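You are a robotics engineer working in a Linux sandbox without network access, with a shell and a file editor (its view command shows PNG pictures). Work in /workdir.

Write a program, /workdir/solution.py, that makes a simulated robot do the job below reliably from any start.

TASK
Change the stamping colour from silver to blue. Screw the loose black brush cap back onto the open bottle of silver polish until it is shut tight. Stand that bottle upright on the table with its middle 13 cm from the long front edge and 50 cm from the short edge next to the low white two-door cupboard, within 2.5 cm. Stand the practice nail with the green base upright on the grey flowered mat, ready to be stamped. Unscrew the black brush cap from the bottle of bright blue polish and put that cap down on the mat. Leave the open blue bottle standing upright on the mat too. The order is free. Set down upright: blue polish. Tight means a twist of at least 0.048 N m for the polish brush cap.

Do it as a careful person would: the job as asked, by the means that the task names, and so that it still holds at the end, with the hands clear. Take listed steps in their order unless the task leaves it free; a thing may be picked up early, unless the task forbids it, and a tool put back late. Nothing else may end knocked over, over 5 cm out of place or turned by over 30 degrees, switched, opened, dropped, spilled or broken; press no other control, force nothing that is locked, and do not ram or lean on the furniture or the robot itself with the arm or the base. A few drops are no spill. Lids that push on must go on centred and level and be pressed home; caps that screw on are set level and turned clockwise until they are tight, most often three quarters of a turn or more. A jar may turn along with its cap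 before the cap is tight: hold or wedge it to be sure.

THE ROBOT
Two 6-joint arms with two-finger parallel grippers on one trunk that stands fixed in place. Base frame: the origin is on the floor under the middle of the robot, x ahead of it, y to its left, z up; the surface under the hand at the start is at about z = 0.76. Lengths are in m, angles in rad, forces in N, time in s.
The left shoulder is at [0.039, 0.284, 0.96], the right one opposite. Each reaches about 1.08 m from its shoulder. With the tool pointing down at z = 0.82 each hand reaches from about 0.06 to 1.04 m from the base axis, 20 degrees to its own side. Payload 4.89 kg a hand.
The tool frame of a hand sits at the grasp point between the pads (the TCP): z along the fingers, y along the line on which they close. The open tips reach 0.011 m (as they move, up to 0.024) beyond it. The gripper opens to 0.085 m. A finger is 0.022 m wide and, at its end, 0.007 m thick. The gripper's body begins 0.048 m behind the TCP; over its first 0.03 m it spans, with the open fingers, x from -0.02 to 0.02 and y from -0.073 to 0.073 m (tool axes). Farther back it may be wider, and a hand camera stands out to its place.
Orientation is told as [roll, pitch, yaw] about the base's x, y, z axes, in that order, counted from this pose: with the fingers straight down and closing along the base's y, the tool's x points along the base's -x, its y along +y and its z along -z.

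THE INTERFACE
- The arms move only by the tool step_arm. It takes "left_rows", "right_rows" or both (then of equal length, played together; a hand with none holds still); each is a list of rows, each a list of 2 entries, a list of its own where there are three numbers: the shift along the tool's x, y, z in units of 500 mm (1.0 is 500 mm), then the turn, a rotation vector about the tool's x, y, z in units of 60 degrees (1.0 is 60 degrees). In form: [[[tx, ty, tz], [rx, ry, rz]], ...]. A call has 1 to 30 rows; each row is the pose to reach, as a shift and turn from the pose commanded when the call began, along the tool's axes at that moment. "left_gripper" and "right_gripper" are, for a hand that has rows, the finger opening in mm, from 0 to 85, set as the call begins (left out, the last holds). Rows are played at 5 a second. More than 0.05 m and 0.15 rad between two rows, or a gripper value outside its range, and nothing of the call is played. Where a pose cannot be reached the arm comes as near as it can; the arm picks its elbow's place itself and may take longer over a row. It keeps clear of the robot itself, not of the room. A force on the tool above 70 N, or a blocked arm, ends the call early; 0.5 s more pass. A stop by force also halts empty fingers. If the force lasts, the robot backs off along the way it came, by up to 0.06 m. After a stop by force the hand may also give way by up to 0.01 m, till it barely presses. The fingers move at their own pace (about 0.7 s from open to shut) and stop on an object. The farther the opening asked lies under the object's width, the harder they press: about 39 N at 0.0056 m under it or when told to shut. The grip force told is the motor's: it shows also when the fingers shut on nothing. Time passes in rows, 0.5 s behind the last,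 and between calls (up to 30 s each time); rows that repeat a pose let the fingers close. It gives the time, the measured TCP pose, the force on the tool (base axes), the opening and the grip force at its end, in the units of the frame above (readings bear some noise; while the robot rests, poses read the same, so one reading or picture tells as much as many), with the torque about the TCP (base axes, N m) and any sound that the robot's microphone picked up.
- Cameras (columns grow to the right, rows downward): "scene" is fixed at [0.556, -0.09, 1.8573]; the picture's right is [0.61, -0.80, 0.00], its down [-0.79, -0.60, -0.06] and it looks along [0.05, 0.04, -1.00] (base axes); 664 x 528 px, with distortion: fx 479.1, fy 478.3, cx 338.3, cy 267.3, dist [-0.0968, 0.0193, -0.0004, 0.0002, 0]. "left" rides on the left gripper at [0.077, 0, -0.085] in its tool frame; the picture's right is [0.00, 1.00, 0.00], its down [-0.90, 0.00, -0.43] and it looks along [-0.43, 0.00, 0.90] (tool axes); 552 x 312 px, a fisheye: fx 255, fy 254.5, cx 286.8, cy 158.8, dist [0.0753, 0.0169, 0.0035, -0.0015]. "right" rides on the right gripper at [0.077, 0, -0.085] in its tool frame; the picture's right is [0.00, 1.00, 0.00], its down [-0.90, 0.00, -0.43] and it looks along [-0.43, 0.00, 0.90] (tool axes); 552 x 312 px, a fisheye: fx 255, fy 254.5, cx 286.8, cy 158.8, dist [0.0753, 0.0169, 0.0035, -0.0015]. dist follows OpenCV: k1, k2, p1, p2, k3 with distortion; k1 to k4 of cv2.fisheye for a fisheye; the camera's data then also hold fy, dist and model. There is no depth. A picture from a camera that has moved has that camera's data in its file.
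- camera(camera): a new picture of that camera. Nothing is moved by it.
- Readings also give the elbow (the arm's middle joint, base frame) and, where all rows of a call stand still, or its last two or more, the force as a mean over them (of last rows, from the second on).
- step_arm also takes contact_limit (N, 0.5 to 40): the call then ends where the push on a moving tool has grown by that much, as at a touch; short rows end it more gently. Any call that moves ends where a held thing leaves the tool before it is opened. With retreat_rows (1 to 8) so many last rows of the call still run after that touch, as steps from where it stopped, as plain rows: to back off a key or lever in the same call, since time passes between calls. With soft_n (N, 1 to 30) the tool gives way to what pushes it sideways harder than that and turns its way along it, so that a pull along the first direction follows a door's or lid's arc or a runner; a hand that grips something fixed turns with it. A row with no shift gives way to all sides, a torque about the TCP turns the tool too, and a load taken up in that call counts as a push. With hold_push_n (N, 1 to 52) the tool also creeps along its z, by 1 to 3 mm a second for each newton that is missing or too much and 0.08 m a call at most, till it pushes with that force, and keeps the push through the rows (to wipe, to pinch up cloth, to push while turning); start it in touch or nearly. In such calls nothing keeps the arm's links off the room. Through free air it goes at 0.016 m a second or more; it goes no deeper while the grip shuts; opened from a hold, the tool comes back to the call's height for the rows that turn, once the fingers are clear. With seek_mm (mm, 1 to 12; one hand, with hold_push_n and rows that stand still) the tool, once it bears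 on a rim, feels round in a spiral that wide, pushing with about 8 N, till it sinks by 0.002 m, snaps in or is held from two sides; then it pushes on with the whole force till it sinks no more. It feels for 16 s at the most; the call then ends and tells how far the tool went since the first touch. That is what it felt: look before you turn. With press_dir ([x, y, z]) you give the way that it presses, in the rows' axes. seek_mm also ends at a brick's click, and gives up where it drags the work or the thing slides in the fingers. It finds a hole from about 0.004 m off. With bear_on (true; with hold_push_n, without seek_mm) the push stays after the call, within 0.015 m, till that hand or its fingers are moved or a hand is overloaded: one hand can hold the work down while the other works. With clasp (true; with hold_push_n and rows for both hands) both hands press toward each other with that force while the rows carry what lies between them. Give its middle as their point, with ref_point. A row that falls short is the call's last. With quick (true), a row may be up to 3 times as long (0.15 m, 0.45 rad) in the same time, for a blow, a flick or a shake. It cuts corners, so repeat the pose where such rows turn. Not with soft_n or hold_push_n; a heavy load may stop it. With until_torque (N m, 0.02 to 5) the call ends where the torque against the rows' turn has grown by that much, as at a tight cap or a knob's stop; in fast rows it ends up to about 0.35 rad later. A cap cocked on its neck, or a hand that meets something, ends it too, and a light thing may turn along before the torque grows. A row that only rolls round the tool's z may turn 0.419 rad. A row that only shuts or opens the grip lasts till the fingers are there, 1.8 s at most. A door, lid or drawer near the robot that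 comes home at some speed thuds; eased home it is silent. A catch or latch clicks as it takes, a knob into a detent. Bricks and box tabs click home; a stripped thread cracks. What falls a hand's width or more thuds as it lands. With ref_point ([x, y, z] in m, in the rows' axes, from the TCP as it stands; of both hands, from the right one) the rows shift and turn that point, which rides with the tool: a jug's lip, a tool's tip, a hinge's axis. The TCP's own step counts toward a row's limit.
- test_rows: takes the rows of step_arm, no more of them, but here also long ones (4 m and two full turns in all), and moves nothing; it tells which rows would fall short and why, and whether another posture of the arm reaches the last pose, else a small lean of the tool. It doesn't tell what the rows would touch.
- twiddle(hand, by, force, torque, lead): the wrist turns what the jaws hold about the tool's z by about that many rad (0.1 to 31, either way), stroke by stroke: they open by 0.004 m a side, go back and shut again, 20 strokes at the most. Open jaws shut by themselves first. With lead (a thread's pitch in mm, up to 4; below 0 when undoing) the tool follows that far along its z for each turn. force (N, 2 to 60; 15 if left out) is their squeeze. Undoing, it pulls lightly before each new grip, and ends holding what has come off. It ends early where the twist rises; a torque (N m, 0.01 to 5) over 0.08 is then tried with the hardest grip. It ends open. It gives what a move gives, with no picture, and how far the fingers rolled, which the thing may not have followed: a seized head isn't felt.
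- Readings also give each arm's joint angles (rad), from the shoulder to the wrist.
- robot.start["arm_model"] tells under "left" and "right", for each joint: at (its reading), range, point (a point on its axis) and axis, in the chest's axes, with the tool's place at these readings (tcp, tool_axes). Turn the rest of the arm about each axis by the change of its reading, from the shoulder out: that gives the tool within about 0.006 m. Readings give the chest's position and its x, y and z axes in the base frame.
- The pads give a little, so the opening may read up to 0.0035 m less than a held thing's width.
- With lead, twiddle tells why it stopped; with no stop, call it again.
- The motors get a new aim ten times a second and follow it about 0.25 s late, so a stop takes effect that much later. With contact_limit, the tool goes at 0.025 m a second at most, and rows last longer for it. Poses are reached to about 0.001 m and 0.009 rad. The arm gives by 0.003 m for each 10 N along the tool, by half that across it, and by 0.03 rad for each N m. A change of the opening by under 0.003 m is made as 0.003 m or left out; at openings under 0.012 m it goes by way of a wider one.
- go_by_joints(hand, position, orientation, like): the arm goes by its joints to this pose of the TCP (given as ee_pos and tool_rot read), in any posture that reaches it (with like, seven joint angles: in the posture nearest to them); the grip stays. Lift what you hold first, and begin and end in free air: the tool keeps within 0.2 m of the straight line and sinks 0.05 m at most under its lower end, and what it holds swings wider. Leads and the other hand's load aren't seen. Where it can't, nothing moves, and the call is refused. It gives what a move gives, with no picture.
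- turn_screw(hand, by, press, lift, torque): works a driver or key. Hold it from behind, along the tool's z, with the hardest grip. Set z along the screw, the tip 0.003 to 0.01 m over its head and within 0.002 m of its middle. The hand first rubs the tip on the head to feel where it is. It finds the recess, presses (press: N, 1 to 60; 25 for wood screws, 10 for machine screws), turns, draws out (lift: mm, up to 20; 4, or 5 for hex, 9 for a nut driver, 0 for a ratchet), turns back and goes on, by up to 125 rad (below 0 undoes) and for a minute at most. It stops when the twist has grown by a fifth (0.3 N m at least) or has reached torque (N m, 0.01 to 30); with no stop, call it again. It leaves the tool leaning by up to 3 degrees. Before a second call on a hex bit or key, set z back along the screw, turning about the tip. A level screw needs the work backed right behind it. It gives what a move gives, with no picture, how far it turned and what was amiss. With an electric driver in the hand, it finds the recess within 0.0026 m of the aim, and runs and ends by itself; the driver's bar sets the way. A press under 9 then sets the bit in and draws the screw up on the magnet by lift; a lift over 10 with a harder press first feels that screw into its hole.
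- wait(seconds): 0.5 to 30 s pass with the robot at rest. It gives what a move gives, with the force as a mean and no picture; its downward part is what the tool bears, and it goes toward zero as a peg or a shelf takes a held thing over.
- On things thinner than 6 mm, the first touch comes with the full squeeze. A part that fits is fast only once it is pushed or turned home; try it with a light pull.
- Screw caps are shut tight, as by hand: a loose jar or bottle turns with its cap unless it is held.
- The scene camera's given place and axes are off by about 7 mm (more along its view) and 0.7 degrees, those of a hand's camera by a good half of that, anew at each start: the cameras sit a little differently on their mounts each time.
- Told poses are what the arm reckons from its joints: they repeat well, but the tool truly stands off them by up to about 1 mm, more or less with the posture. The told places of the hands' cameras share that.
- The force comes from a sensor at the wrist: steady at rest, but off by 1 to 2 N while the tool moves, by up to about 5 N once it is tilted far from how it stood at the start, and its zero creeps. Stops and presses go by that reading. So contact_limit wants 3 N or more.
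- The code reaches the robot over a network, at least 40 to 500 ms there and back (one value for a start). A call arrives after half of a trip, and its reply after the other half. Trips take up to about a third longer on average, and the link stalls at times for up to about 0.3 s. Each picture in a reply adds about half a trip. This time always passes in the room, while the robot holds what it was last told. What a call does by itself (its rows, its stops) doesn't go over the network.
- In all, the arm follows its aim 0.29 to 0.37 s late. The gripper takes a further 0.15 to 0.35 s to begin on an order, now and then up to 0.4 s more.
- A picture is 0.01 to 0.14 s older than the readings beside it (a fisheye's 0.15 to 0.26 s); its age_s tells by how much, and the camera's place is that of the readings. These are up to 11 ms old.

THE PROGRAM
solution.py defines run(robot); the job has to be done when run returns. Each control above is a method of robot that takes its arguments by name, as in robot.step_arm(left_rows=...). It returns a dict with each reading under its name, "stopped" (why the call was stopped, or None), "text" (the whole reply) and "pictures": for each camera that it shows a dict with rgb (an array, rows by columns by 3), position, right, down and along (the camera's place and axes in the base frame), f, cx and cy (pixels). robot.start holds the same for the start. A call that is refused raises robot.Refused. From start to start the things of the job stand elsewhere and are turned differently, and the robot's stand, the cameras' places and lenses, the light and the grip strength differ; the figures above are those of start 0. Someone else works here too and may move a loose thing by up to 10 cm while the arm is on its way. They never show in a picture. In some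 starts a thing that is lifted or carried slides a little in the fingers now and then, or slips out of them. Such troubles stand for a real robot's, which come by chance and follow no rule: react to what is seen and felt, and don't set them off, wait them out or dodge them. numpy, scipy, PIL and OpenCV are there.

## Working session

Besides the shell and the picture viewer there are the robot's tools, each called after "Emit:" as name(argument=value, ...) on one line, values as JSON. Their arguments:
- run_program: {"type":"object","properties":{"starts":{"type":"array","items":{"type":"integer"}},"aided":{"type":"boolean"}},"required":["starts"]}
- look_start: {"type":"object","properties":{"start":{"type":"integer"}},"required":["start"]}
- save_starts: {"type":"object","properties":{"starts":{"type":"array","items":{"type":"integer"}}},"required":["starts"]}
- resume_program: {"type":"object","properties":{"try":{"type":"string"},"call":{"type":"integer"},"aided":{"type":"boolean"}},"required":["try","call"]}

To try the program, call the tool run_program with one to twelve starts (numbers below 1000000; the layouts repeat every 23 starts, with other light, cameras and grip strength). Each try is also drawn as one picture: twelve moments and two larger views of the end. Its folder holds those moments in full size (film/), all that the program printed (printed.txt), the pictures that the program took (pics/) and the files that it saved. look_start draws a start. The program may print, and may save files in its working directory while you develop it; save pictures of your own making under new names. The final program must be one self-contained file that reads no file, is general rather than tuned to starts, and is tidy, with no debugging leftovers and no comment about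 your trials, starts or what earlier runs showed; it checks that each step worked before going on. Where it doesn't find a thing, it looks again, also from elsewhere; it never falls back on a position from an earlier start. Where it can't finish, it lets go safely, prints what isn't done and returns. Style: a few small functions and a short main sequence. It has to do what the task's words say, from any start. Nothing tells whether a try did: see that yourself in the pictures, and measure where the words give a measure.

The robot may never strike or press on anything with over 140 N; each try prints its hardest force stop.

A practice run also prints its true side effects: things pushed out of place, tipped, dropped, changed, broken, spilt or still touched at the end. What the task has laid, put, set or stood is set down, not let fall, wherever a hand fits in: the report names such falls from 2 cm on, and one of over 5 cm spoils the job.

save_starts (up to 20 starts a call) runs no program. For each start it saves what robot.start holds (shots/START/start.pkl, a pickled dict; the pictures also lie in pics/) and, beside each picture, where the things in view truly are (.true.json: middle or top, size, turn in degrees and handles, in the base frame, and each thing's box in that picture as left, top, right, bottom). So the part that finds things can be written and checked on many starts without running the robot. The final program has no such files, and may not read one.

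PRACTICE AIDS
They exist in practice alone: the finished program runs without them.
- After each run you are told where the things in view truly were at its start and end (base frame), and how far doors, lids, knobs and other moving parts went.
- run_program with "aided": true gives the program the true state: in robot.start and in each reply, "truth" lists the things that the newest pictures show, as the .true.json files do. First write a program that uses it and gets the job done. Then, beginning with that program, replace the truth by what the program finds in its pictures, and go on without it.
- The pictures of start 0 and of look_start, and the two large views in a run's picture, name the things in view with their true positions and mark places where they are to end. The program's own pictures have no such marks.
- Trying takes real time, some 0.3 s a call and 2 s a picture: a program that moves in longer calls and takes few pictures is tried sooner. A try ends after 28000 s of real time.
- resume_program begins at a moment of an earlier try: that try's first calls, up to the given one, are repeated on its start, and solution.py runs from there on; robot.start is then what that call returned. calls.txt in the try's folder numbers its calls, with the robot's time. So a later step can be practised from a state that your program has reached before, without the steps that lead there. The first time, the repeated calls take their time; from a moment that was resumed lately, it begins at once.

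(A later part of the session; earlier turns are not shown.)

Emit:
run_program(starts=[131,132,133,134,135,136,137,138,139,140,141,142])

```text
start 131: the program ran to its end; ended at 794 s after 358 calls; force stops 0; side effects: none; picture: runs/030_start131/film.png
truly, at the start (base frame, m): silver stamping polish middle [0.55, 0.075, 0.783], turned 113.0 degrees; table front strip top [0.655, -0.05, 0.76], turned -90.0 degrees; practice nail on the green stand middle [0.981, 0.206, 0.777], turned -133.0 degrees; flowered work mat middle [0.948, -0.05, 0.761], turned -90.0 degrees; blue stamping polish middle [0.7, -0.2, 0.783], turned -90.0 degrees; polish brush cap middle [0.7, -0.2, 0.798], turned -90.0 degrees; sticky roll middle [0.74, 0.399, 0.783], turned to -0.0 degrees (shut 0.0, open 360.0)
truly, at the end (base frame, m): silver stamping polish middle [0.657, 0.201, 0.783], turned 77.0 degrees; table front strip top [0.655, -0.05, 0.76], turned -90.0 degrees; practice nail on the green stand middle [0.858, 0.001, 0.778], turned -103.0 degrees; flowered work mat middle [0.948, -0.05, 0.761], turned -90.0 degrees; blue stamping polish middle [0.878, -0.194, 0.785], turned -67.0 degrees; polish brush cap middle [0.657, 0.201, 0.798], turned -6.0 degrees; sticky roll middle [0.74, 0.399, 0.783], turned to -0.0 degrees (shut 0.0, open 360.0); lint roller middle [0.74, 0.451, 0.783], turned -90.0 degrees; polish brush cap middle [0.865, -0.365, 0.798], turned -101.0 degrees; polish brush cap middle [0.87, -0.43, 0.798], turned -59.0 degrees; white stamping polish middle [0.865, -0.365, 0.783], turned -101.0 degrees
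truly, parts that move: sticky roll turns from 0 (shut) to 360 (open) degrees: -0 at the start, -0 to -0 on the way, -0 at the end; jelly stamper head slides from 0 (shut) to 4 (open) mm: -0 at the start, -0 to -0 on the way, -0 at the end; dispenser lid turns from 0 (shut) to 125 (open) degrees: 0 at the start, 0 to 0 on the way, 0 at the end; dryer fan turns from 0 (shut) to 360 (open) degrees: 0 at the start, 0 to 0 on the way, 0 at the end
Done.

start 132: the program ran to its end; ended at 706 s after 354 calls; force stops 0; side effects: none; picture: runs/030_start132/film.png
truly, at the start (base frame, m): silver stamping polish middle [0.564, 0.055, 0.783], turned -171.0 degrees; table front strip top [0.655, -0.1, 0.76], turned -90.0 degrees; practice nail on the green stand middle [0.965, 0.158, 0.777], turned -90.0 degrees; flowered work mat middle [0.948, -0.1, 0.761], turned -90.0 degrees; blue stamping polish middle [0.7, -0.25, 0.783], turned -90.0 degrees; polish brush cap middle [0.7, -0.25, 0.798], turned -90.0 degrees; polish brush cap middle [0.865, -0.415, 0.798], turned -101.0 degrees; polish brush cap middle [0.87, -0.48, 0.798], turned -59.0 degrees; white stamping polish middle [0.865, -0.415, 0.783], turned -101.0 degrees; sticky roll middle [0.74, 0.349, 0.783], turned to -0.0 degrees (shut 0.0, open 360.0); polish brush cap middle [0.925, -0.36, 0.798], turned -87.0 degrees; gel polish bottle middle [0.87, -0.48, 0.783], turned -59.0 degrees; practice nail on the white stand middle [0.84, 0.07, 0.778], turned -95.0 degrees; polish brush cap middle [0.935, -0.42, 0.798], turned -73.0 degrees; practice nail on the pink stand middle [0.85, 0.155, 0.777], turned -86.0 degrees; practice nail on the grey stand middle [0.833, 0.015, 0.778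], turned -78.0 degrees
truly, at the end (base frame, m): silver stamping polish middle [0.66, 0.153, 0.783], turned 135.0 degrees; table front strip top [0.655, -0.1, 0.76], turned -90.0 degrees; practice nail on the green stand middle [0.855, -0.055, 0.778], turned -87.0 degrees; flowered work mat middle [0.948, -0.1, 0.761], turned -90.0 degrees; blue stamping polish middle [0.885, -0.246, 0.785], turned -50.0 degrees; lint roller middle [0.74, 0.4, 0.783], turned -90.0 degrees; sticky roll middle [0.74, 0.349, 0.783], turned to -0.0 degrees (shut 0.0, open 360.0); polish brush cap middle [0.66, 0.153, 0.798], turned -15.0 degrees; polish brush cap middle [0.865, -0.415, 0.798], turned -101.0 degrees; polish brush cap middle [0.87, -0.48, 0.798], turned -59.0 degrees; white stamping polish middle [0.865, -0.415, 0.783], turned -101.0 degrees
truly, parts that move: sticky roll turns from 0 (shut) to 360 (open) degrees: -0 at the start, -0 to -0 on the way, -0 at the end; jelly stamper head slides from 0 (shut) to 4 (open) mm: -0 at the start, -0 to -0 on the way, -0 at the end; dispenser lid turns from 0 (shut) to 125 (open) degrees: 0 at the start, 0 to 0 on the way, 0 at the end; dryer fan turns from 0 (shut) to 360 (open) degrees: 0 at the start, 0 to 0 on the way, 0 at the end
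Done.

start 133: the program ran to its end; ended at 796 s after 372 calls; force stops 0; side effects: none; picture: runs/030_start133/film.png
truly, at the start (base frame, m): silver stamping polish middle [0.461, 0.004, 0.783], turned -79.0 degrees; table front strip top [0.555, -0.05, 0.76], turned -90.0 degrees; practice nail on the green stand middle [0.865, 0.208, 0.777], turned -90.0 degrees; flowered work mat middle [0.848, -0.05, 0.761], turned -90.0 degrees; blue stamping polish middle [0.6, -0.2, 0.783], turned -90.0 degrees; polish brush cap middle [0.765, -0.365, 0.798], turned -101.0 degrees; polish brush cap middle [0.6, -0.2, 0.798], turned -90.0 degrees; polish brush cap middle [0.825, -0.31, 0.798], turned -87.0 degrees; polish brush cap middle [0.77, -0.43, 0.798], turned -59.0 degrees; polish brush cap middle [0.835, -0.37, 0.798], turned -73.0 degrees; white stamping polish middle [0.765, -0.365, 0.783], turned -101.0 degrees; black stamping polish middle [0.825, -0.31, 0.783], turned -87.0 degrees; gel polish bottle middle [0.77, -0.43, 0.783], turned -59.0 degrees; top coat bottle middle [0.835, -0.37, 0.783], turned -73.0 degrees; sticky roll middle [0.64, 0.399, 0.783], turned to -0.0 degrees (shut 0.0, open 360.0); practice nail on the yellow stand middle [0.755, 0.265, 0.777], turned -68.0 degrees
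truly, at the end (base frame, m): silver stamping polish middle [0.554, 0.202, 0.783], turned -146.0 degrees; table front strip top [0.555, -0.05, 0.76], turned -90.0 degrees; practice nail on the green stand middle [0.754, -0.007, 0.778], turned -103.0 degrees; flowered work mat middle [0.848, -0.05, 0.761], turned -90.0 degrees; blue stamping polish middle [0.768, -0.191, 0.785], turned -87.0 degrees; sticky roll middle [0.64, 0.399, 0.783], turned to -0.0 degrees (shut 0.0, open 360.0); lint roller middle [0.64, 0.45, 0.783], turned -90.0 degrees; polish brush cap middle [0.554, 0.202, 0.798], turned -22.0 degrees; polish brush cap middle [0.765, -0.365, 0.798], turned -101.0 degrees; polish brush cap middle [0.77, -0.43, 0.798], turned -59.0 degrees; white stamping polish middle [0.765, -0.365, 0.783], turned -101.0 degrees; gel polish bottle middle [0.77, -0.43, 0.783], turned -59.0 degrees; clean-up brush middle [0.764, 0.373, 0.764], turned 3.0 degrees; dotting tool middle [0.762, 0.33, 0.764], turned -4.0 degrees; practice nail on the yellow stand middle [0.755, 0.265, 0.777], turned -68.0 degrees; polish brush cap middle [0.835, -0.37, 0.798], turned -73.0 degrees
truly, parts that move: sticky roll turns from 0 (shut) to 360 (open) degrees: -0 at the start, -0 to -0 on the way, -0 at the end; jelly stamper head slides from 0 (shut) to 4 (open) mm: -0 at the start, -0 to -0 on the way, -0 at the end; dispenser lid turns from 0 (shut) to 125 (open) degrees: 0 at the start, 0 to 0 on the way, 0 at the end; dryer fan turns from 0 (shut) to 360 (open) degrees: 0 at the start, 0 to 0 on the way, 0 at the end
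place_blue: the blue bottle has slipped from the fingers
Done.

start 134: the program ran to its end; ended at 1639 s after 745 calls; force stops 0; side effects: blue polish tipped; something was spilt; blue stamping polish was let fall 4 cm into its place; picture: runs/030_start134/film.png
truly, at the start (base frame, m): silver stamping polish middle [0.782, -0.199, 0.783], turned -119.0 degrees; table front strip top [0.655, -0.05, 0.76], turned -90.0 degrees; practice nail on the green stand middle [0.949, 0.192, 0.777], turned -44.0 degrees; flowered work mat middle [0.948, -0.05, 0.761], turned -90.0 degrees; blue stamping polish middle [0.7, -0.2, 0.783], turned -90.0 degrees; polish brush cap middle [0.7, -0.2, 0.798], turned -90.0 degrees; sticky roll middle [0.74, 0.399, 0.783], turned to -0.0 degrees (shut 0.0, open 360.0); polish brush cap middle [0.865, -0.365, 0.798], turned -101.0 degrees; polish brush cap middle [0.87, -0.43, 0.798], turned -59.0 degrees; practice nail on the white stand middle [0.84, 0.12, 0.778], turned -95.0 degrees; practice nail on the pink stand middle [0.85, 0.205, 0.777], turned -86.0 degrees; practice nail on the grey stand middle [0.833, 0.065, 0.778], turned -78.0 degrees; white stamping polish middle [0.865, -0.365, 0.783], turned -101.0 degrees; lint roller middle [0.74, 0.45, 0.783], turned -90.0 degrees; practice nail on the yellow stand middle [0.855, 0.265, 0.777], turned -68.0 degrees
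truly, at the end (base frame, m): silver stamping polish middle [0.659, 0.2, 0.783], turned -138.0 degrees; table front strip top [0.655, -0.05, 0.76], turned -90.0 degrees; practice nail on the green stand middle [0.854, -0.011, 0.778], turned -44.0 degrees; flowered work mat middle [0.948, -0.05, 0.761], turned -90.0 degrees; blue stamping polish middle [0.776, -0.104, 0.773], turned -122.0 degrees; polish brush cap middle [0.659, 0.2, 0.798], turned 175.0 degrees; sticky roll middle [0.74, 0.399, 0.783], turned to -0.0 degrees (shut 0.0, open 360.0); lint roller middle [0.74, 0.45, 0.783], turned -90.0 degrees; polish brush cap middle [0.865, -0.365, 0.798], turned -101.0 degrees; polish brush cap middle [0.87, -0.43, 0.798], turned -59.0 degrees
truly, parts that move: sticky roll turns from 0 (shut) to 360 (open) degrees: -0 at the start, -0 to -0 on the way, -0 at the end; jelly stamper head slides from 0 (shut) to 4 (open) mm: -0 at the start, -0 to -0 on the way, -0 at the end; dispenser lid turns from 0 (shut) to 125 (open) degrees: 0 at the start, 0 to 0 on the way, 0 at the end; dryer fan turns from 0 (shut) to 360 (open) degrees: 0 at the start, 0 to 0 on the way, 0 at the end
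shut_silver: the loose cap has slipped from the fingers
place_blue: the blue bottle has slipped from the fingers
place_blue: the blue bottle is not found
place_blue: the blue bottle is not found
place_blue: the blue bottle is not found
place_blue: the blue bottle is not found
place_blue: the blue bottle is not found
Not done: standing the blue bottle on the mat

start 135: the program ran to its end; ended at 690 s after 345 calls; force stops 0; side effects: none; picture: runs/030_start135/film.png
truly, at the start (base frame, m): silver stamping polish middle [0.548, 0.112, 0.783], turned 133.0 degrees; table front strip top [0.605, -0.1, 0.76], turned -90.0 degrees; practice nail on the green stand middle [0.901, 0.149, 0.777], turned 29.0 degrees; flowered work mat middle [0.898, -0.1, 0.761], turned -90.0 degrees; blue stamping polish middle [0.65, -0.25, 0.783], turned -90.0 degrees; polish brush cap middle [0.65, -0.25, 0.798], turned -90.0 degrees; sticky roll middle [0.69, 0.349, 0.783], turned to -0.0 degrees (shut 0.0, open 360.0); practice nail on the grey stand middle [0.783, 0.015, 0.778], turned -78.0 degrees; polish brush cap middle [0.815, -0.415, 0.798], turned -101.0 degrees; practice nail on the pink stand middle [0.8, 0.155, 0.777], turned -86.0 degrees; lint roller middle [0.69, 0.4, 0.783], turned -90.0 degrees; practice nail on the yellow stand middle [0.805, 0.215, 0.777], turned -68.0 degrees; practice nail on the white stand middle [0.79, 0.07, 0.778], turned -95.0 degrees; polish brush cap middle [0.891, -0.115, 0.77], turned 32.0 degrees; polish brush cap middle [0.875, -0.36, 0.798], turned -87.0 degrees
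truly, at the end (base frame, m): silver stamping polish middle [0.608, 0.154, 0.783], turned 163.0 degrees; table front strip top [0.605, -0.1, 0.76], turned -90.0 degrees; practice nail on the green stand middle [0.804, -0.05, 0.778], turned 54.0 degrees; flowered work mat middle [0.899, -0.101, 0.761], turned -90.0 degrees; blue stamping polish middle [0.828, -0.25, 0.785], turned -68.0 degrees; lint roller middle [0.69, 0.4, 0.783], turned -90.0 degrees; sticky roll middle [0.69, 0.349, 0.783], turned to -0.0 degrees (shut 0.0, open 360.0); polish brush cap middle [0.608, 0.154, 0.798], turned -14.0 degrees; polish brush cap middle [0.815, -0.415, 0.798], turned -101.0 degrees; polish brush cap middle [0.82, -0.48, 0.798], turned -59.0 degrees; white stamping polish middle [0.815, -0.415, 0.783], turned -101.0 degrees; gel polish bottle middle [0.82, -0.48, 0.783], turned -59.0 degrees; clean-up brush middle [0.814, 0.323, 0.764], turned 3.0 degrees; polish brush cap middle [0.875, -0.36, 0.798], turned -87.0 degrees; dotting tool middle [0.812, 0.28, 0.764], turned -4.0 degrees; polish brush cap middle [0.885, -0.42, 0.798], turned -73.0 degrees
truly, parts that move: sticky roll turns from 0 (shut) to 360 (open) degrees: -0 at the start, -0 to -0 on the way, -0 at the end; jelly stamper head slides from 0 (shut) to 4 (open) mm: -0 at the start, -0 to -0 on the way, -0 at the end; dispenser lid turns from 0 (shut) to 125 (open) degrees: 0 at the start, 0 to 0 on the way, 0 at the end; dryer fan turns from 0 (shut) to 360 (open) degrees: 0 at the start, 0 to 0 on the way, 0 at the end
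Done.

start 136: the program ran to its end; ended at 745 s after 359 calls; force stops 0; side effects: none; picture: runs/030_start136/film.png
truly, at the start (base frame, m): silver stamping polish middle [0.496, 0.077, 0.783], turned -146.0 degrees; table front strip top [0.605, -0.1, 0.76], turned -90.0 degrees; practice nail on the green stand middle [0.924, 0.177, 0.777], turned 103.0 degrees; flowered work mat middle [0.898, -0.1, 0.761], turned -90.0 degrees; blue stamping polish middle [0.65, -0.25, 0.783], turned -90.0 degrees; polish brush cap middle [0.65, -0.25, 0.798], turned -90.0 degrees; sticky roll middle [0.69, 0.349, 0.783], turned to -0.0 degrees (shut 0.0, open 360.0); lint roller middle [0.69, 0.401, 0.783], turned -90.0 degrees; practice nail on the yellow stand middle [0.805, 0.215, 0.777], turned -68.0 degrees; practice nail on the pink stand middle [0.8, 0.155, 0.777], turned -86.0 degrees; dotting tool middle [0.812, 0.281, 0.764], turned -4.0 degrees; clean-up brush middle [0.814, 0.323, 0.764], turned 3.0 degrees; practice nail on the white stand middle [0.79, 0.07, 0.778], turned -95.0 degrees; practice nail on the purple stand middle [0.872, 0.218, 0.777], turned -98.0 degrees
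truly, at the end (base frame, m): silver stamping polish middle [0.608, 0.152, 0.783], turned 162.0 degrees; table front strip top [0.605, -0.1, 0.76], turned -90.0 degrees; practice nail on the green stand middle [0.807, -0.049, 0.778], turned 85.0 degrees; flowered work mat middle [0.898, -0.1, 0.761], turned -90.0 degrees; blue stamping polish middle [0.828, -0.244, 0.785], turned -69.0 degrees; lint roller middle [0.69, 0.401, 0.783], turned -90.0 degrees; sticky roll middle [0.69, 0.349, 0.783], turned to -0.0 degrees (shut 0.0, open 360.0); polish brush cap middle [0.608, 0.152, 0.798], turned -9.0 degrees; polish brush cap middle [0.815, -0.415, 0.798], turned -101.0 degrees; polish brush cap middle [0.82, -0.48, 0.798], turned -59.0 degrees; white stamping polish middle [0.815, -0.415, 0.783], turned -101.0 degrees; gel polish bottle middle [0.82, -0.48, 0.783], turned -59.0 degrees; clean-up brush middle [0.814, 0.323, 0.764], turned 3.0 degrees; polish brush cap middle [0.875, -0.36, 0.798], turned -87.0 degrees; dotting tool middle [0.812, 0.281, 0.764], turned -4.0 degrees; polish brush cap middle [0.885, -0.42, 0.798], turned -73.0 degrees
truly, parts that move: sticky roll turns from 0 (shut) to 360 (open) degrees: -0 at the start, -0 to -0 on the way, -0 at the end; jelly stamper head slides from 0 (shut) to 4 (open) mm: -0 at the start, -0 to -0 on the way, -0 at the end; dispenser lid turns from 0 (shut) to 125 (open) degrees: 0 at the start, 0 to 0 on the way, 0 at the end; dryer fan turns from 0 (shut) to 360 (open) degrees: 0 at the start, 0 to 0 on the way, 0 at the end
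Done.

start 137: the program ran to its end; ended at 680 s after 343 calls; force stops 0; side effects: none; picture: runs/030_start137/film.png
truly, at the start (base frame, m): silver stamping polish middle [0.599, 0.064, 0.783], turned -154.0 degrees; table front strip top [0.555, -0.05, 0.76], turned -90.0 degrees; practice nail on the green stand middle [0.868, 0.192, 0.777], turned -41.0 degrees; flowered work mat middle [0.848, -0.05, 0.761], turned -90.0 degrees; blue stamping polish middle [0.6, -0.2, 0.783], turned -90.0 degrees; polish brush cap middle [0.6, -0.2, 0.798], turned -90.0 degrees; polish brush cap middle [0.765, -0.365, 0.798], turned -101.0 degrees; polish brush cap middle [0.825, -0.31, 0.798], turned -87.0 degrees; polish brush cap middle [0.835, -0.37, 0.798], turned -73.0 degrees; white stamping polish middle [0.765, -0.365, 0.783], turned -101.0 degrees; polish brush cap middle [0.77, -0.43, 0.798], turned -59.0 degrees; black stamping polish middle [0.825, -0.31, 0.783], turned -87.0 degrees; sticky roll middle [0.64, 0.399, 0.783], turned to -0.0 degrees (shut 0.0, open 360.0); dispenser lid middle [0.938, -0.325, 0.858], turned to 0.0 degrees (shut 0.0, open 125.0); top coat bottle middle [0.835, -0.37, 0.783], turned -73.0 degrees; gel polish bottle middle [0.77, -0.43, 0.783], turned -59.0 degrees
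truly, at the end (base frame, m): silver stamping polish middle [0.557, 0.201, 0.783], turned -125.0 degrees; table front strip top [0.555, -0.05, 0.76], turned -90.0 degrees; practice nail on the green stand middle [0.807, 0.05, 0.778], turned -36.0 degrees; flowered work mat middle [0.848, -0.049, 0.761], turned -90.0 degrees; blue stamping polish middle [0.78, -0.195, 0.785], turned -72.0 degrees; sticky roll middle [0.64, 0.399, 0.783], turned to -0.0 degrees (shut 0.0, open 360.0); lint roller middle [0.64, 0.45, 0.783], turned -90.0 degrees; polish brush cap middle [0.557, 0.201, 0.798], turned -7.0 degrees; polish brush cap middle [0.765, -0.365, 0.798], turned -101.0 degrees; polish brush cap middle [0.77, -0.43, 0.798], turned -59.0 degrees; white stamping polish middle [0.765, -0.365, 0.783], turned -101.0 degrees; gel polish bottle middle [0.77, -0.43, 0.783], turned -59.0 degrees; clean-up brush middle [0.764, 0.373, 0.764], turned 3.0 degrees; dotting tool middle [0.762, 0.33, 0.764], turned -4.0 degrees; practice nail on the yellow stand middle [0.755, 0.265, 0.777], turned -68.0 degrees; polish brush cap middle [0.835, -0.37, 0.798], turned -73.0 degrees
truly, parts that move: sticky roll turns from 0 (shut) to 360 (open) degrees: -0 at the start, -0 to -0 on the way, -0 at the end; dispenser lid turns from 0 (shut) to 125 (open) degrees: 0 at the start, 0 to 0 on the way, 0 at the end; jelly stamper head slides from 0 (shut) to 4 (open) mm: -0 at the start, -0 to -0 on the way, -0 at the end; dryer fan turns from 0 (shut) to 360 (open) degrees: 0 at the start, 0 to 0 on the way, 0 at the end
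Done.

start 138: the program ran to its end; ended at 673 s after 351 calls; force stops 0; side effects: none; picture: runs/030_start138/film.png
truly, at the start (base frame, m): silver stamping polish middle [0.531, -0.203, 0.783], turned -151.0 degrees; table front strip top [0.605, -0.05, 0.76], turned -90.0 degrees; practice nail on the green stand middle [0.915, 0.208, 0.777], turned -90.0 degrees; flowered work mat middle [0.898, -0.05, 0.761], turned -90.0 degrees; blue stamping polish middle [0.65, -0.2, 0.783], turned -90.0 degrees; polish brush cap middle [0.82, -0.43, 0.798], turned -59.0 degrees; polish brush cap middle [0.815, -0.365, 0.798], turned -101.0 degrees; gel polish bottle middle [0.82, -0.43, 0.783], turned -59.0 degrees; white stamping polish middle [0.815, -0.365, 0.783], turned -101.0 degrees; polish brush cap middle [0.885, -0.37, 0.798], turned -73.0 degrees; polish brush cap middle [0.875, -0.31, 0.798], turned -87.0 degrees; polish brush cap middle [0.65, -0.2, 0.798], turned -90.0 degrees; top coat bottle middle [0.885, -0.37, 0.783], turned -73.0 degrees; black stamping polish middle [0.875, -0.31, 0.783], turned -87.0 degrees; sticky roll middle [0.69, 0.399, 0.783], turned to -0.0 degrees (shut 0.0, open 360.0); dispenser lid middle [0.988, -0.325, 0.858], turned to 0.0 degrees (shut 0.0, open 125.0)
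truly, at the end (base frame, m): silver stamping polish middle [0.612, 0.201, 0.783], turned 180.0 degrees; table front strip top [0.605, -0.05, 0.76], turned -90.0 degrees; practice nail on the green stand middle [0.807, -0.004, 0.778], turned -91.0 degrees; flowered work mat middle [0.898, -0.05, 0.761], turned -90.0 degrees; blue stamping polish middle [0.816, -0.189, 0.785], turned -86.0 degrees; sticky roll middle [0.69, 0.399, 0.783], turned to -0.0 degrees (shut 0.0, open 360.0); lint roller middle [0.69, 0.45, 0.783], turned -90.0 degrees; polish brush cap middle [0.612, 0.201, 0.798], turned -8.0 degrees; polish brush cap middle [0.815, -0.365, 0.798], turned -101.0 degrees; polish brush cap middle [0.82, -0.43, 0.798], turned -59.0 degrees; white stamping polish middle [0.815, -0.365, 0.783], turned -101.0 degrees; gel polish bottle middle [0.82, -0.43, 0.783], turned -59.0 degrees; clean-up brush middle [0.814, 0.373, 0.764], turned 3.0 degrees; practice nail on the yellow stand middle [0.805, 0.265, 0.777], turned -68.0 degrees; dotting tool middle [0.812, 0.33, 0.764], turned -4.0 degrees; practice nail on the pink stand middle [0.8, 0.205, 0.777], turned -86.0 degrees
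truly, parts that move: sticky roll turns from 0 (shut) to 360 (open) degrees: -0 at the start, -0 to -0 on the way, -0 at the end; dispenser lid turns from 0 (shut) to 125 (open) degrees: 0 at the start, 0 to 0 on the way, 0 at the end; jelly stamper head slides from 0 (shut) to 4 (open) mm: -0 at the start, -0 to -0 on the way, -0 at the end; dryer fan turns from 0 (shut) to 360 (open) degrees: 0 at the start, 0 to 0 on the way, 0 at the end
Done.

start 139: the program ran to its end; ended at 753 s after 350 calls; force stops 0; side effects: none; picture: runs/030_start139/film.png
truly, at the start (base frame, m): silver stamping polish middle [0.725, -0.004, 0.783], turned -108.0 degrees; table front strip top [0.655, -0.1, 0.76], turned -90.0 degrees; practice nail on the green stand middle [0.977, 0.16, 0.777], turned 42.0 degrees; flowered work mat middle [0.948, -0.1, 0.761], turned -90.0 degrees; blue stamping polish middle [0.7, -0.25, 0.783], turned -90.0 degrees; polish brush cap middle [0.7, -0.25, 0.798], turned -90.0 degrees; sticky roll middle [0.74, 0.349, 0.783], turned to -0.0 degrees (shut 0.0, open 360.0); lint roller middle [0.74, 0.4, 0.783], turned -90.0 degrees; polish brush cap middle [0.865, -0.415, 0.798], turned -101.0 degrees; practice nail on the pink stand middle [0.85, 0.155, 0.777], turned -86.0 degrees; practice nail on the yellow stand middle [0.855, 0.215, 0.777], turned -68.0 degrees; white stamping polish middle [0.865, -0.415, 0.783], turned -101.0 degrees; practice nail on the white stand middle [0.84, 0.07, 0.778], turned -95.0 degrees; polish brush cap middle [0.925, -0.36, 0.798], turned -87.0 degrees; polish brush cap middle [0.87, -0.48, 0.798], turned -59.0 degrees
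truly, at the end (base frame, m): silver stamping polish middle [0.658, 0.152, 0.783], turned -142.0 degrees; table front strip top [0.655, -0.1, 0.76], turned -90.0 degrees; practice nail on the green stand middle [0.856, -0.045, 0.778], turned 73.0 degrees; flowered work mat middle [0.948, -0.1, 0.761], turned -90.0 degrees; blue stamping polish middle [0.88, -0.245, 0.785], turned -66.0 degrees; lint roller middle [0.74, 0.4, 0.783], turned -90.0 degrees; sticky roll middle [0.74, 0.349, 0.783], turned to -0.0 degrees (shut 0.0, open 360.0); polish brush cap middle [0.658, 0.152, 0.798], turned -13.0 degrees; polish brush cap middle [0.865, -0.415, 0.798], turned -101.0 degrees; polish brush cap middle [0.87, -0.48, 0.798], turned -59.0 degrees; white stamping polish middle [0.865, -0.415, 0.783], turned -101.0 degrees
truly, parts that move: sticky roll turns from 0 (shut) to 360 (open) degrees: -0 at the start, -0 to -0 on the way, -0 at the end; jelly stamper head slides from 0 (shut) to 4 (open) mm: -0 at the start, -0 to -0 on the way, -0 at the end; dispenser lid turns from 0 (shut) to 125 (open) degrees: 0 at the start, 0 to 0 on the way, 0 at the end; dryer fan turns from 0 (shut) to 360 (open) degrees: 0 at the start, 0 to 0 on the way, 0 at the end
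Done.

start 140: the program ran to its end; ended at 744 s after 350 calls; force stops 0; side effects: none; picture: runs/030_start140/film.png
truly, at the start (base frame, m): silver stamping polish middle [0.671, 0.042, 0.783], turned -18.0 degrees; table front strip top [0.655, -0.1, 0.76], turned -90.0 degrees; practice nail on the green stand middle [0.965, 0.158, 0.777], turned -90.0 degrees; flowered work mat middle [0.948, -0.1, 0.761], turned -90.0 degrees; blue stamping polish middle [0.7, -0.25, 0.783], turned -90.0 degrees; polish brush cap middle [0.7, -0.25, 0.798], turned -90.0 degrees; sticky roll middle [0.74, 0.349, 0.783], turned to -0.0 degrees (shut 0.0, open 360.0); lint roller middle [0.74, 0.4, 0.783], turned -90.0 degrees; practice nail on the yellow stand middle [0.855, 0.215, 0.777], turned -68.0 degrees; polish brush cap middle [0.865, -0.415, 0.798], turned -101.0 degrees; practice nail on the pink stand middle [0.85, 0.155, 0.777], turned -86.0 degrees; dotting tool middle [0.862, 0.28, 0.764], turned -4.0 degrees; clean-up brush middle [0.864, 0.323, 0.764], turned 3.0 degrees; polish brush cap middle [0.87, -0.48, 0.798], turned -59.0 degrees; white stamping polish middle [0.865, -0.415, 0.783], turned -101.0 degrees; practice nail on the white stand middle [0.84, 0.07, 0.778], turned -95.0 degrees
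truly, at the end (base frame, m): silver stamping polish middle [0.658, 0.152, 0.783], turned -4.0 degrees; table front strip top [0.655, -0.1, 0.76], turned -90.0 degrees; practice nail on the green stand middle [0.857, -0.052, 0.778], turned -62.0 degrees; flowered work mat middle [0.948, -0.101, 0.761], turned -90.0 degrees; blue stamping polish middle [0.878, -0.242, 0.785], turned -59.0 degrees; lint roller middle [0.74, 0.4, 0.783], turned -90.0 degrees; sticky roll middle [0.74, 0.349, 0.783], turned to -0.0 degrees (shut 0.0, open 360.0); polish brush cap middle [0.658, 0.152, 0.798], turned -10.0 degrees; polish brush cap middle [0.865, -0.415, 0.798], turned -101.0 degrees; polish brush cap middle [0.87, -0.48, 0.798], turned -59.0 degrees; white stamping polish middle [0.865, -0.415, 0.783], turned -101.0 degrees
truly, parts that move: sticky roll turns from 0 (shut) to 360 (open) degrees: -0 at the start, -0 to -0 on the way, -0 at the end; jelly stamper head slides from 0 (shut) to 4 (open) mm: -0 at the start, -0 to -0 on the way, -0 at the end; dispenser lid turns from 0 (shut) to 125 (open) degrees: 0 at the start, 0 to 0 on the way, 0 at the end; dryer fan turns from 0 (shut) to 360 (open) degrees: 0 at the start, 0 to 0 on the way, 0 at the end
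Done.

start 141: the program ran to its end; ended at 821 s after 375 calls; force stops 0; side effects: none; picture: runs/030_start141/film.png
truly, at the start (base frame, m): silver stamping polish middle [0.572, 0.232, 0.783], turned -7.0 degrees; table front strip top [0.605, 0.0, 0.76], turned -90.0 degrees; practice nail on the green stand middle [0.913, 0.247, 0.777], turned 20.0 degrees; flowered work mat middle [0.898, 0.0, 0.761], turned -90.0 degrees; blue stamping polish middle [0.65, -0.15, 0.783], turned -90.0 degrees; polish brush cap middle [0.65, -0.15, 0.798], turned -90.0 degrees; sticky roll middle [0.69, 0.449, 0.783], turned to -0.0 degrees (shut 0.0, open 360.0); practice nail on the yellow stand middle [0.805, 0.315, 0.777], turned -68.0 degrees; lint roller middle [0.69, 0.5, 0.783], turned -90.0 degrees; practice nail on the pink stand middle [0.8, 0.255, 0.777], turned -86.0 degrees; dotting tool middle [0.812, 0.38, 0.764], turned -4.0 degrees; clean-up brush middle [0.815, 0.423, 0.764], turned 3.0 degrees; practice nail on the white stand middle [0.79, 0.17, 0.778], turned -95.0 degrees; practice nail on the purple stand middle [0.872, 0.318, 0.777], turned -98.0 degrees; practice nail on the black stand middle [0.85, 0.175, 0.778], turned -104.0 degrees; practice nail on the grey stand middle [0.783, 0.115, 0.778], turned -78.0 degrees
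truly, at the end (base frame, m): silver stamping polish middle [0.608, 0.25, 0.783], turned 17.0 degrees; table front strip top [0.605, 0.0, 0.76], turned -90.0 degrees; practice nail on the green stand middle [0.854, 0.102, 0.778], turned -34.0 degrees; flowered work mat middle [0.898, 0.0, 0.761], turned -90.0 degrees; blue stamping polish middle [0.825, -0.138, 0.785], turned -85.0 degrees; polish brush cap middle [0.608, 0.25, 0.798], turned 1.0 degrees; sticky roll middle [0.69, 0.449, 0.783], turned to -0.0 degrees (shut 0.0, open 360.0); lint roller middle [0.69, 0.5, 0.783], turned -90.0 degrees; polish brush cap middle [0.82, -0.38, 0.798], turned -59.0 degrees; polish brush cap middle [0.815, -0.315, 0.798], turned -101.0 degrees; gel polish bottle middle [0.82, -0.38, 0.783], turned -59.0 degrees; practice nail on the yellow stand middle [0.805, 0.315, 0.777], turned -68.0 degrees; white stamping polish middle [0.815, -0.315, 0.783], turned -101.0 degrees; clean-up brush middle [0.815, 0.423, 0.764], turned 3.0 degrees; dotting tool middle [0.812, 0.38, 0.764], turned -4.0 degrees; practice nail on the pink stand middle [0.8, 0.255, 0.777], turned -86.0 degrees
truly, parts that move: sticky roll turns from 0 (shut) to 360 (open) degrees: -0 at the start, -0 to -0 on the way, -0 at the end; jelly stamper head slides from 0 (shut) to 4 (open) mm: -0 at the start, -0 to -0 on the way, -0 at the end; dispenser lid turns from 0 (shut) to 125 (open) degrees: 0 at the start, 0 to 0 on the way, 0 at the end; dryer fan turns from 0 (shut) to 360 (open) degrees: 0 at the start, 0 to 0 on the way, 0 at the end; dryer power key slides from 0 (shut) to 2 (open) mm: -0 at the start, -0 to -0 on the way, -0 at the end
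place_nail: the fingers did not get hold of it
Done.

start 142: the program ran to its end; ended at 782 s after 355 calls; force stops 0; side effects: none; picture: runs/030_start142/film.png
truly, at the start (base frame, m): silver stamping polish middle [0.461, 0.043, 0.783], turned 171.0 degrees; table front strip top [0.555, -0.1, 0.76], turned -90.0 degrees; practice nail on the green stand middle [0.87, 0.148, 0.777], turned 130.0 degrees; flowered work mat middle [0.848, -0.1, 0.761], turned -90.0 degrees; blue stamping polish middle [0.6, -0.25, 0.783], turned -90.0 degrees; polish brush cap middle [0.6, -0.25, 0.798], turned -90.0 degrees; polish brush cap middle [0.825, -0.36, 0.798], turned -87.0 degrees; polish brush cap middle [0.765, -0.415, 0.798], turned -101.0 degrees; polish brush cap middle [0.835, -0.42, 0.798], turned -73.0 degrees; black stamping polish middle [0.825, -0.36, 0.783], turned -87.0 degrees; white stamping polish middle [0.765, -0.415, 0.783], turned -101.0 degrees; polish brush cap middle [0.77, -0.48, 0.798], turned -59.0 degrees; dispenser lid middle [0.938, -0.375, 0.858], turned to 0.0 degrees (shut 0.0, open 125.0); scraper card middle [0.849, -0.189, 0.762], turned -93.0 degrees; top coat bottle middle [0.835, -0.42, 0.783], turned -73.0 degrees; polish brush cap middle [0.841, -0.115, 0.77], turned 32.0 degrees
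truly, at the end (base frame, m): silver stamping polish middle [0.558, 0.15, 0.783], turned 116.0 degrees; table front strip top [0.555, -0.1, 0.76], turned -90.0 degrees; practice nail on the green stand middle [0.756, -0.061, 0.778], turned 174.0 degrees; flowered work mat middle [0.848, -0.099, 0.761], turned -90.0 degrees; blue stamping polish middle [0.776, -0.244, 0.785], turned -70.0 degrees; lint roller middle [0.64, 0.4, 0.783], turned -90.0 degrees; sticky roll middle [0.64, 0.349, 0.783], turned to -0.0 degrees (shut 0.0, open 360.0); polish brush cap middle [0.558, 0.15, 0.798], turned -11.0 degrees; polish brush cap middle [0.765, -0.415, 0.798], turned -101.0 degrees; polish brush cap middle [0.77, -0.48, 0.798], turned -59.0 degrees; white stamping polish middle [0.765, -0.415, 0.783], turned -101.0 degrees; gel polish bottle middle [0.77, -0.48, 0.783], turned -59.0 degrees; clean-up brush middle [0.764, 0.323, 0.764], turned 3.0 degrees; polish brush cap middle [0.825, -0.36, 0.798], turned -87.0 degrees; polish brush cap middle [0.835, -0.42, 0.798], turned -73.0 degrees; dotting tool middle [0.762, 0.28, 0.764], turned -4.0 degrees
truly, parts that move: dispenser lid turns from 0 (shut) to 125 (open) degrees: 0 at the start, 0 to 0 on the way, 0 at the end; sticky roll turns from 0 (shut) to 360 (open) degrees: -0 at the start, -0 to -0 on the way, -0 at the end; jelly stamper head slides from 0 (shut) to 4 (open) mm: -0 at the start, -0 to -0 on the way, -0 at the end; dryer fan turns from 0 (shut) to 360 (open) degrees: 0 at the start, 0 to 0 on the way, 0 at the end
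Done.
```

View /workdir/runs/030_start134/film.png

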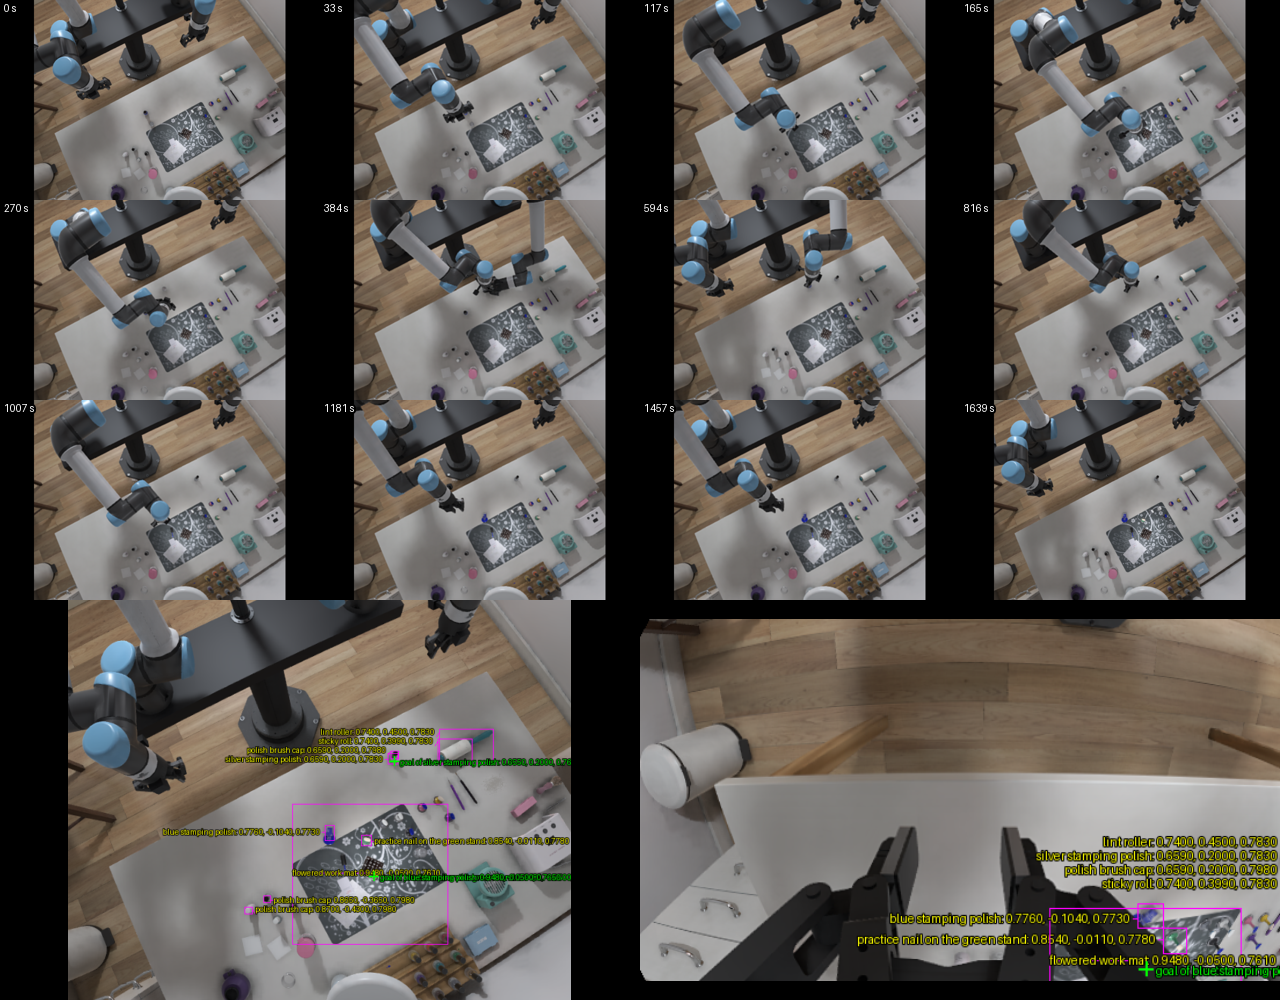

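```bash
cd /workdir; cp dev/main.py dev/main_030.py; sed -n 325,560p solution.py
```

```text
        point = origin + height * axis + radius * radial
        outward = (gap + part.margin) * (along * axis + across * radial)
        step = view.sample(part.cue, point - outward) - (part.level or view.sample(part.cue, point + outward))
        lengthwise = 0
        if part.either_way:
            tangent = np.cross(outward, unit(sight))
            lengthwise = abs(view.sample(part.cue, point - tangent) - view.sample(part.cue, point + tangent))
            step = abs(step)
        votes = np.nan_to_num((step - lengthwise) / (abs(step) + lengthwise + part.contrast))
        scores.append((np.maximum(votes, 0) if part.veto else np.minimum(votes, 2.5 * votes)).mean(1))
        seen.append(np.isfinite(step).mean(1))
    return np.array([scores, seen])


def match(views, shape, poses, slack):
    """How well the views show the shape at each pose; its weakest part counts the most."""
    totals = np.zeros((2, len(shape), len(poses)))
    inside = poses[:, None, :3] + 0.016 * poses[:, None, 3:]
    for view in views:
        for batch in np.array_split(np.arange(len(poses)), len(poses) // 20000 + 1):
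            batch = batch[np.isfinite(view.sample('dark', inside[batch]))[:, 0]]
            if len(batch):
                totals[..., batch] += match_in(view, shape, poses[batch], slack)
    scores = totals[0] / np.maximum(totals[1], min(len(views), 2))
    vetoes = np.array([part.veto for part in shape])
    return (scores[~vetoes].mean(0) + scores[~vetoes].min(0)) / 2 - 1.5 * scores[vetoes].sum(0)


def refine(views, shape, pose, shifts, swings=()):
    """The score and the best pose within the given shifts of its point and swings of its axis."""
    freedom = np.array([[*shift, 0, 0, 0] for shift in shifts] + [[0, 0, 0, *swing] for swing in swings])
    draws = np.random.default_rng(0).uniform(-1, 1, (80 * len(freedom) ** 2, len(freedom))) @ freedom
    for scale in (1, 0.5, 0.25, 0.12):
        poses = pose + scale * draws
        scores = match(views, shape, poses, 0.002 * scale)
        pose = poses[np.argsort(scores)[-5:]].mean(0)
    return scores.max(), np.r_[pose[:3], unit(pose[3:])]


@dataclass(eq=False)
class Thing:
    name: str
    shapes: list                # what it may look like at present
    grip: Grip
    lying: bool = False
    loose: bool = True          # false for the cap while it is on a bottle
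    pose: np.ndarray = None
    leads: tuple = ()           # other places where the survey saw something like it
    spot: np.ndarray = None     # where it has been stood on the mat

    @property
    def place(self):
        return self.pose[:3]

    def settle(self, views, pose):
        swings = [0.4 * np.cross(UP, pose[3:])] if self.lying else []
        fits = [refine(views, shape, pose, 0.004 * np.eye(3)[:2], swings) for shape in self.shapes]
        return max(fits, key=lambda pair: pair[0])

    def search(self, views, low, high):
        """The likeliest (score, pose) pairs within a stretch of the table, best first."""
        places = plane(low, high, CAP_LYING if self.lying else TABLE, 0.003).reshape(-1, 3)
        axes = heading(np.arange(0, 180, 30)) if self.lying else [UP]
        poses = np.vstack([np.c_[places, np.tile(axis, (len(places), 1))] for axis in axes])
        scores, found = np.max([match(views, shape, poses, 0.002) for shape in self.shapes], axis=0), []
        for _ in range(5):
            pose = poses[scores.argmax()]
            scores[apart(poses, pose) < 0.02] = -1
            found.append(self.settle(views, pose))
        return sorted(found, key=lambda pair: -pair[0])


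def brush_score(views, middle, axis):
    """How much an even, thin or blue stem stands out beyond that end of a lying cap."""
    stem = middle + np.linspace(0.02, 0.036, 17)[:, None] * axis
    scores = []
    for view in views:
        across = 0.0035 * unit(np.cross(axis, view.place()[0] - middle))
        left, centre, right = view.sample('dark', np.array([stem - across, stem, stem + across]))
        ridge = np.minimum(abs(centre - left), abs(centre - right))
        blue = np.maximum(view.sample('blue', stem[None]) - 0.15, 0)
        scores.append(np.nanmean(np.minimum(ridge, 0.2) + blue) - 0.5 * np.nanstd(centre))
    return np.nanmean(scores)


def cap_on_neck(views, bottle):
    """The pose of a cap that sits on the bottle, level or cocked to any side; None if there is none."""
    level = np.array([np.r_[bottle + height * UP, -UP] for height in np.linspace(CAP_SHUT, CAP_SEATED, 3)])
    axes = unit(UP + CAP_COCKED * heading(np.arange(0, 360, 15)))
    cocked = np.c_[bottle + (MOUTH - 0.004) * UP + 0.018 * axes, -axes]
    shape = [CAP_OUTLINE, *CAP_SIDES]
    fits = [refine(views, shape, poses[match(views, shape, poses, 0.002).argmax()], 0.0012 * np.eye(3))
            for poses in (level, cocked)]
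    score, pose = max(fits, key=lambda pair: pair[0])
    return refine(views, [CAP_OUTLINE], pose, [0.002 * UP])[1] if score > HINTED else None


def sits_level(cap):
    return -cap[5] > 0.985 and cap[2] < TABLE + CAP_SEATED + 0.004


def find_brush(view, guess, ahead):
    """The pose of the held cap, which can only slide and swing in the plane between the fingers."""
    shifts, swings = np.arange(-0.008, 0.009, 0.002), np.arange(-0.4, 0.41, 0.04)
    poses = guess + np.array([np.r_[shift * ahead + rise * UP, swing * ahead]
                              for shift in shifts for rise in shifts for swing in swings])
    pose = poses[match([view], [RIM, BRUSH], poses, 0.001).argmax()]
    score, pose = refine([view], [RIM, BRUSH], pose, [0.002 * ahead, 0.002 * UP], [0.08 * ahead])
    if score < LIKELY:
        raise Setback('the brush is not seen under the cap')
    return pose


# ---------------------------------------------------------------------------- the arms

class Arm:
    def __init__(self, robot, name, readings):
        self.robot, self.name, self.readings = robot, name, readings
        self.side = 1 if name == 'left' else -1
        self.base = np.array(robot.start['arm_model'][name]['point'][0])
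        self.mount = np.zeros(6)
        self.held = None
        self.taken_at = None    # the pose in which the fingers last got hold of something

    def read(self, key):
        return np.array(self.readings[f'{self.name}_{key}'])

    @property
    def position(self):
        return self.read('ee_pos')

    @property
    def axes(self):
        return Rotation.from_euler('xyz', self.read('tool_rot')).as_matrix() @ tool(0)

    def rows(self, position, axes, step=0.04):
        shift = self.axes.T @ (position - self.position)
        turn = Rotation.from_matrix(self.axes.T @ axes).as_rotvec()
        count = min(30, 1 + int(max(norm(shift) / step, norm(turn) / 0.14)))
        return [[list(shift * part / 0.5), list(turn * part / (np.pi / 3))]
                for part in np.arange(1, count + 1) / count]

    def reaches(self, position, axes):
        reply = self.robot.test_rows(**{f'{self.name}_rows': self.rows(position, axes)})
        return 'every row is in reach' in reply['text']

    def play(self, rows, opening=None, **options):
        """Plays the rows and tells whether they were stopped."""
        if opening is not None:
            options[f'{self.name}_gripper'] = opening
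        try:
            self.readings.update(self.robot.step_arm(**{f'{self.name}_rows': rows}, **options))
        except self.robot.Refused as refusal:
            raise Setback(f'a move was refused: {refusal}') from refusal
        if self.held:
            self.held.pose[:2] = (self.position + 0.015 * self.axes[:, 2])[:2]
            if not self.feels(self.held.grip):
                name, self.held = self.held.name, None
                raise Setback(f'the {name} has slipped from the fingers')
        return bool(self.readings['stopped'])

    def go(self, position, axes=None, opening=None, step=0.04):
        axes = self.axes if axes is None else axes
        for _ in range(2):
            stopped = self.play(self.rows(position, axes, step), opening)
            if not stopped and norm(self.position - position) < 0.004:
                return
            if stopped:
                break
        raise Setback(f'the {self.name} hand did not get through')

    def feel(self, position, axes=None, limit=3, step=0.002):
        """Goes slowly, and tells whether a touch has stopped it."""
        return self.play(self.rows(position, self.axes if axes is None else axes, step), contact_limit=limit)

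    def rise(self, height=CLEAR):
        if self.position[2] < height - 0.005:
            self.go(at_height(self.position, height))

    def travel(self, position, axes, opening=None, height=CLEAR):
        """Goes up, across and down, turning the way that keeps the wrist off its stop."""
        self.rise(height)
        above = at_height(position, max(position[2], height))
        if abs(yaw_of(axes) - yaw_of(self.axes)) > 150:
            self.go((self.position + above) / 2, tool(0))
        self.go(above, axes, opening)
        if position[2] < height and self.feel(position, axes, limit=8, step=0.005):
            raise Setback(f'the {self.name} hand met something on its way down')

    def park(self):
        spot = np.array([0.48, 0.42 * self.side, 1.0])
        if norm(self.position - spot) > 0.01:
            self.travel(spot, tool(0))

    def feels(self, grip):
        return self.read('grasp_force') > 5 and grip.least < 1000 * self.read('width') < grip.most

    def open(self, opening):
        self.held = None
        self.play([STILL], opening)

    def shut(self, grip):
        self.open(grip.shut)
        if not self.feels(grip):
            self.open(grip.wide)
            raise Setback('the fingers did not get hold of it')
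        self.taken_at = self.position, self.axes

    def lean_for(self, point):
        """The outward tilt that brings a far point into reach."""
        return -np.clip(170 * (apart(point, self.base) - 0.85), 0, 30)

    def look(self, rows=FINGER_ROW):
        return View(self, self.robot.camera(camera=self.name)['pictures'][self.name], rows)

    def look_at(self, point, roll=0, distance=0.14):
        tilt = self.lean_for(point) if distance < 0.18 else -25     # stays under the lamp
        axes = tool(azimuth(point - self.base), tilt, roll)
        self.travel(at_height(point, TABLE) - distance * axes[:, 2], axes)
        return self.look()


# ---------------------------------------------------------------------------- the job

class Job:
    def __init__(self, robot):
        readings = dict(robot.start)
        self.arms = self.left, self.right = Arm(robot, 'left', readings), Arm(robot, 'right', readings)
        self.holder = None      # the arm that holds a bottle fast on the table
        self.silver = Thing('silver bottle', [SILVER_OPEN], BOTTLE_GRIP)
        self.blue = Thing('blue bottle', [BLUE_SHUT], BOTTLE_GRIP)
        self.nail = Thing('green nail', [NAIL], NAIL_GRIP)
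        self.cap = Thing('loose cap', [CAP], CAP_GRIP, lying=True)
        self.things = [self.silver, self.blue, self.nail, self.cap]
        self.views = []
```

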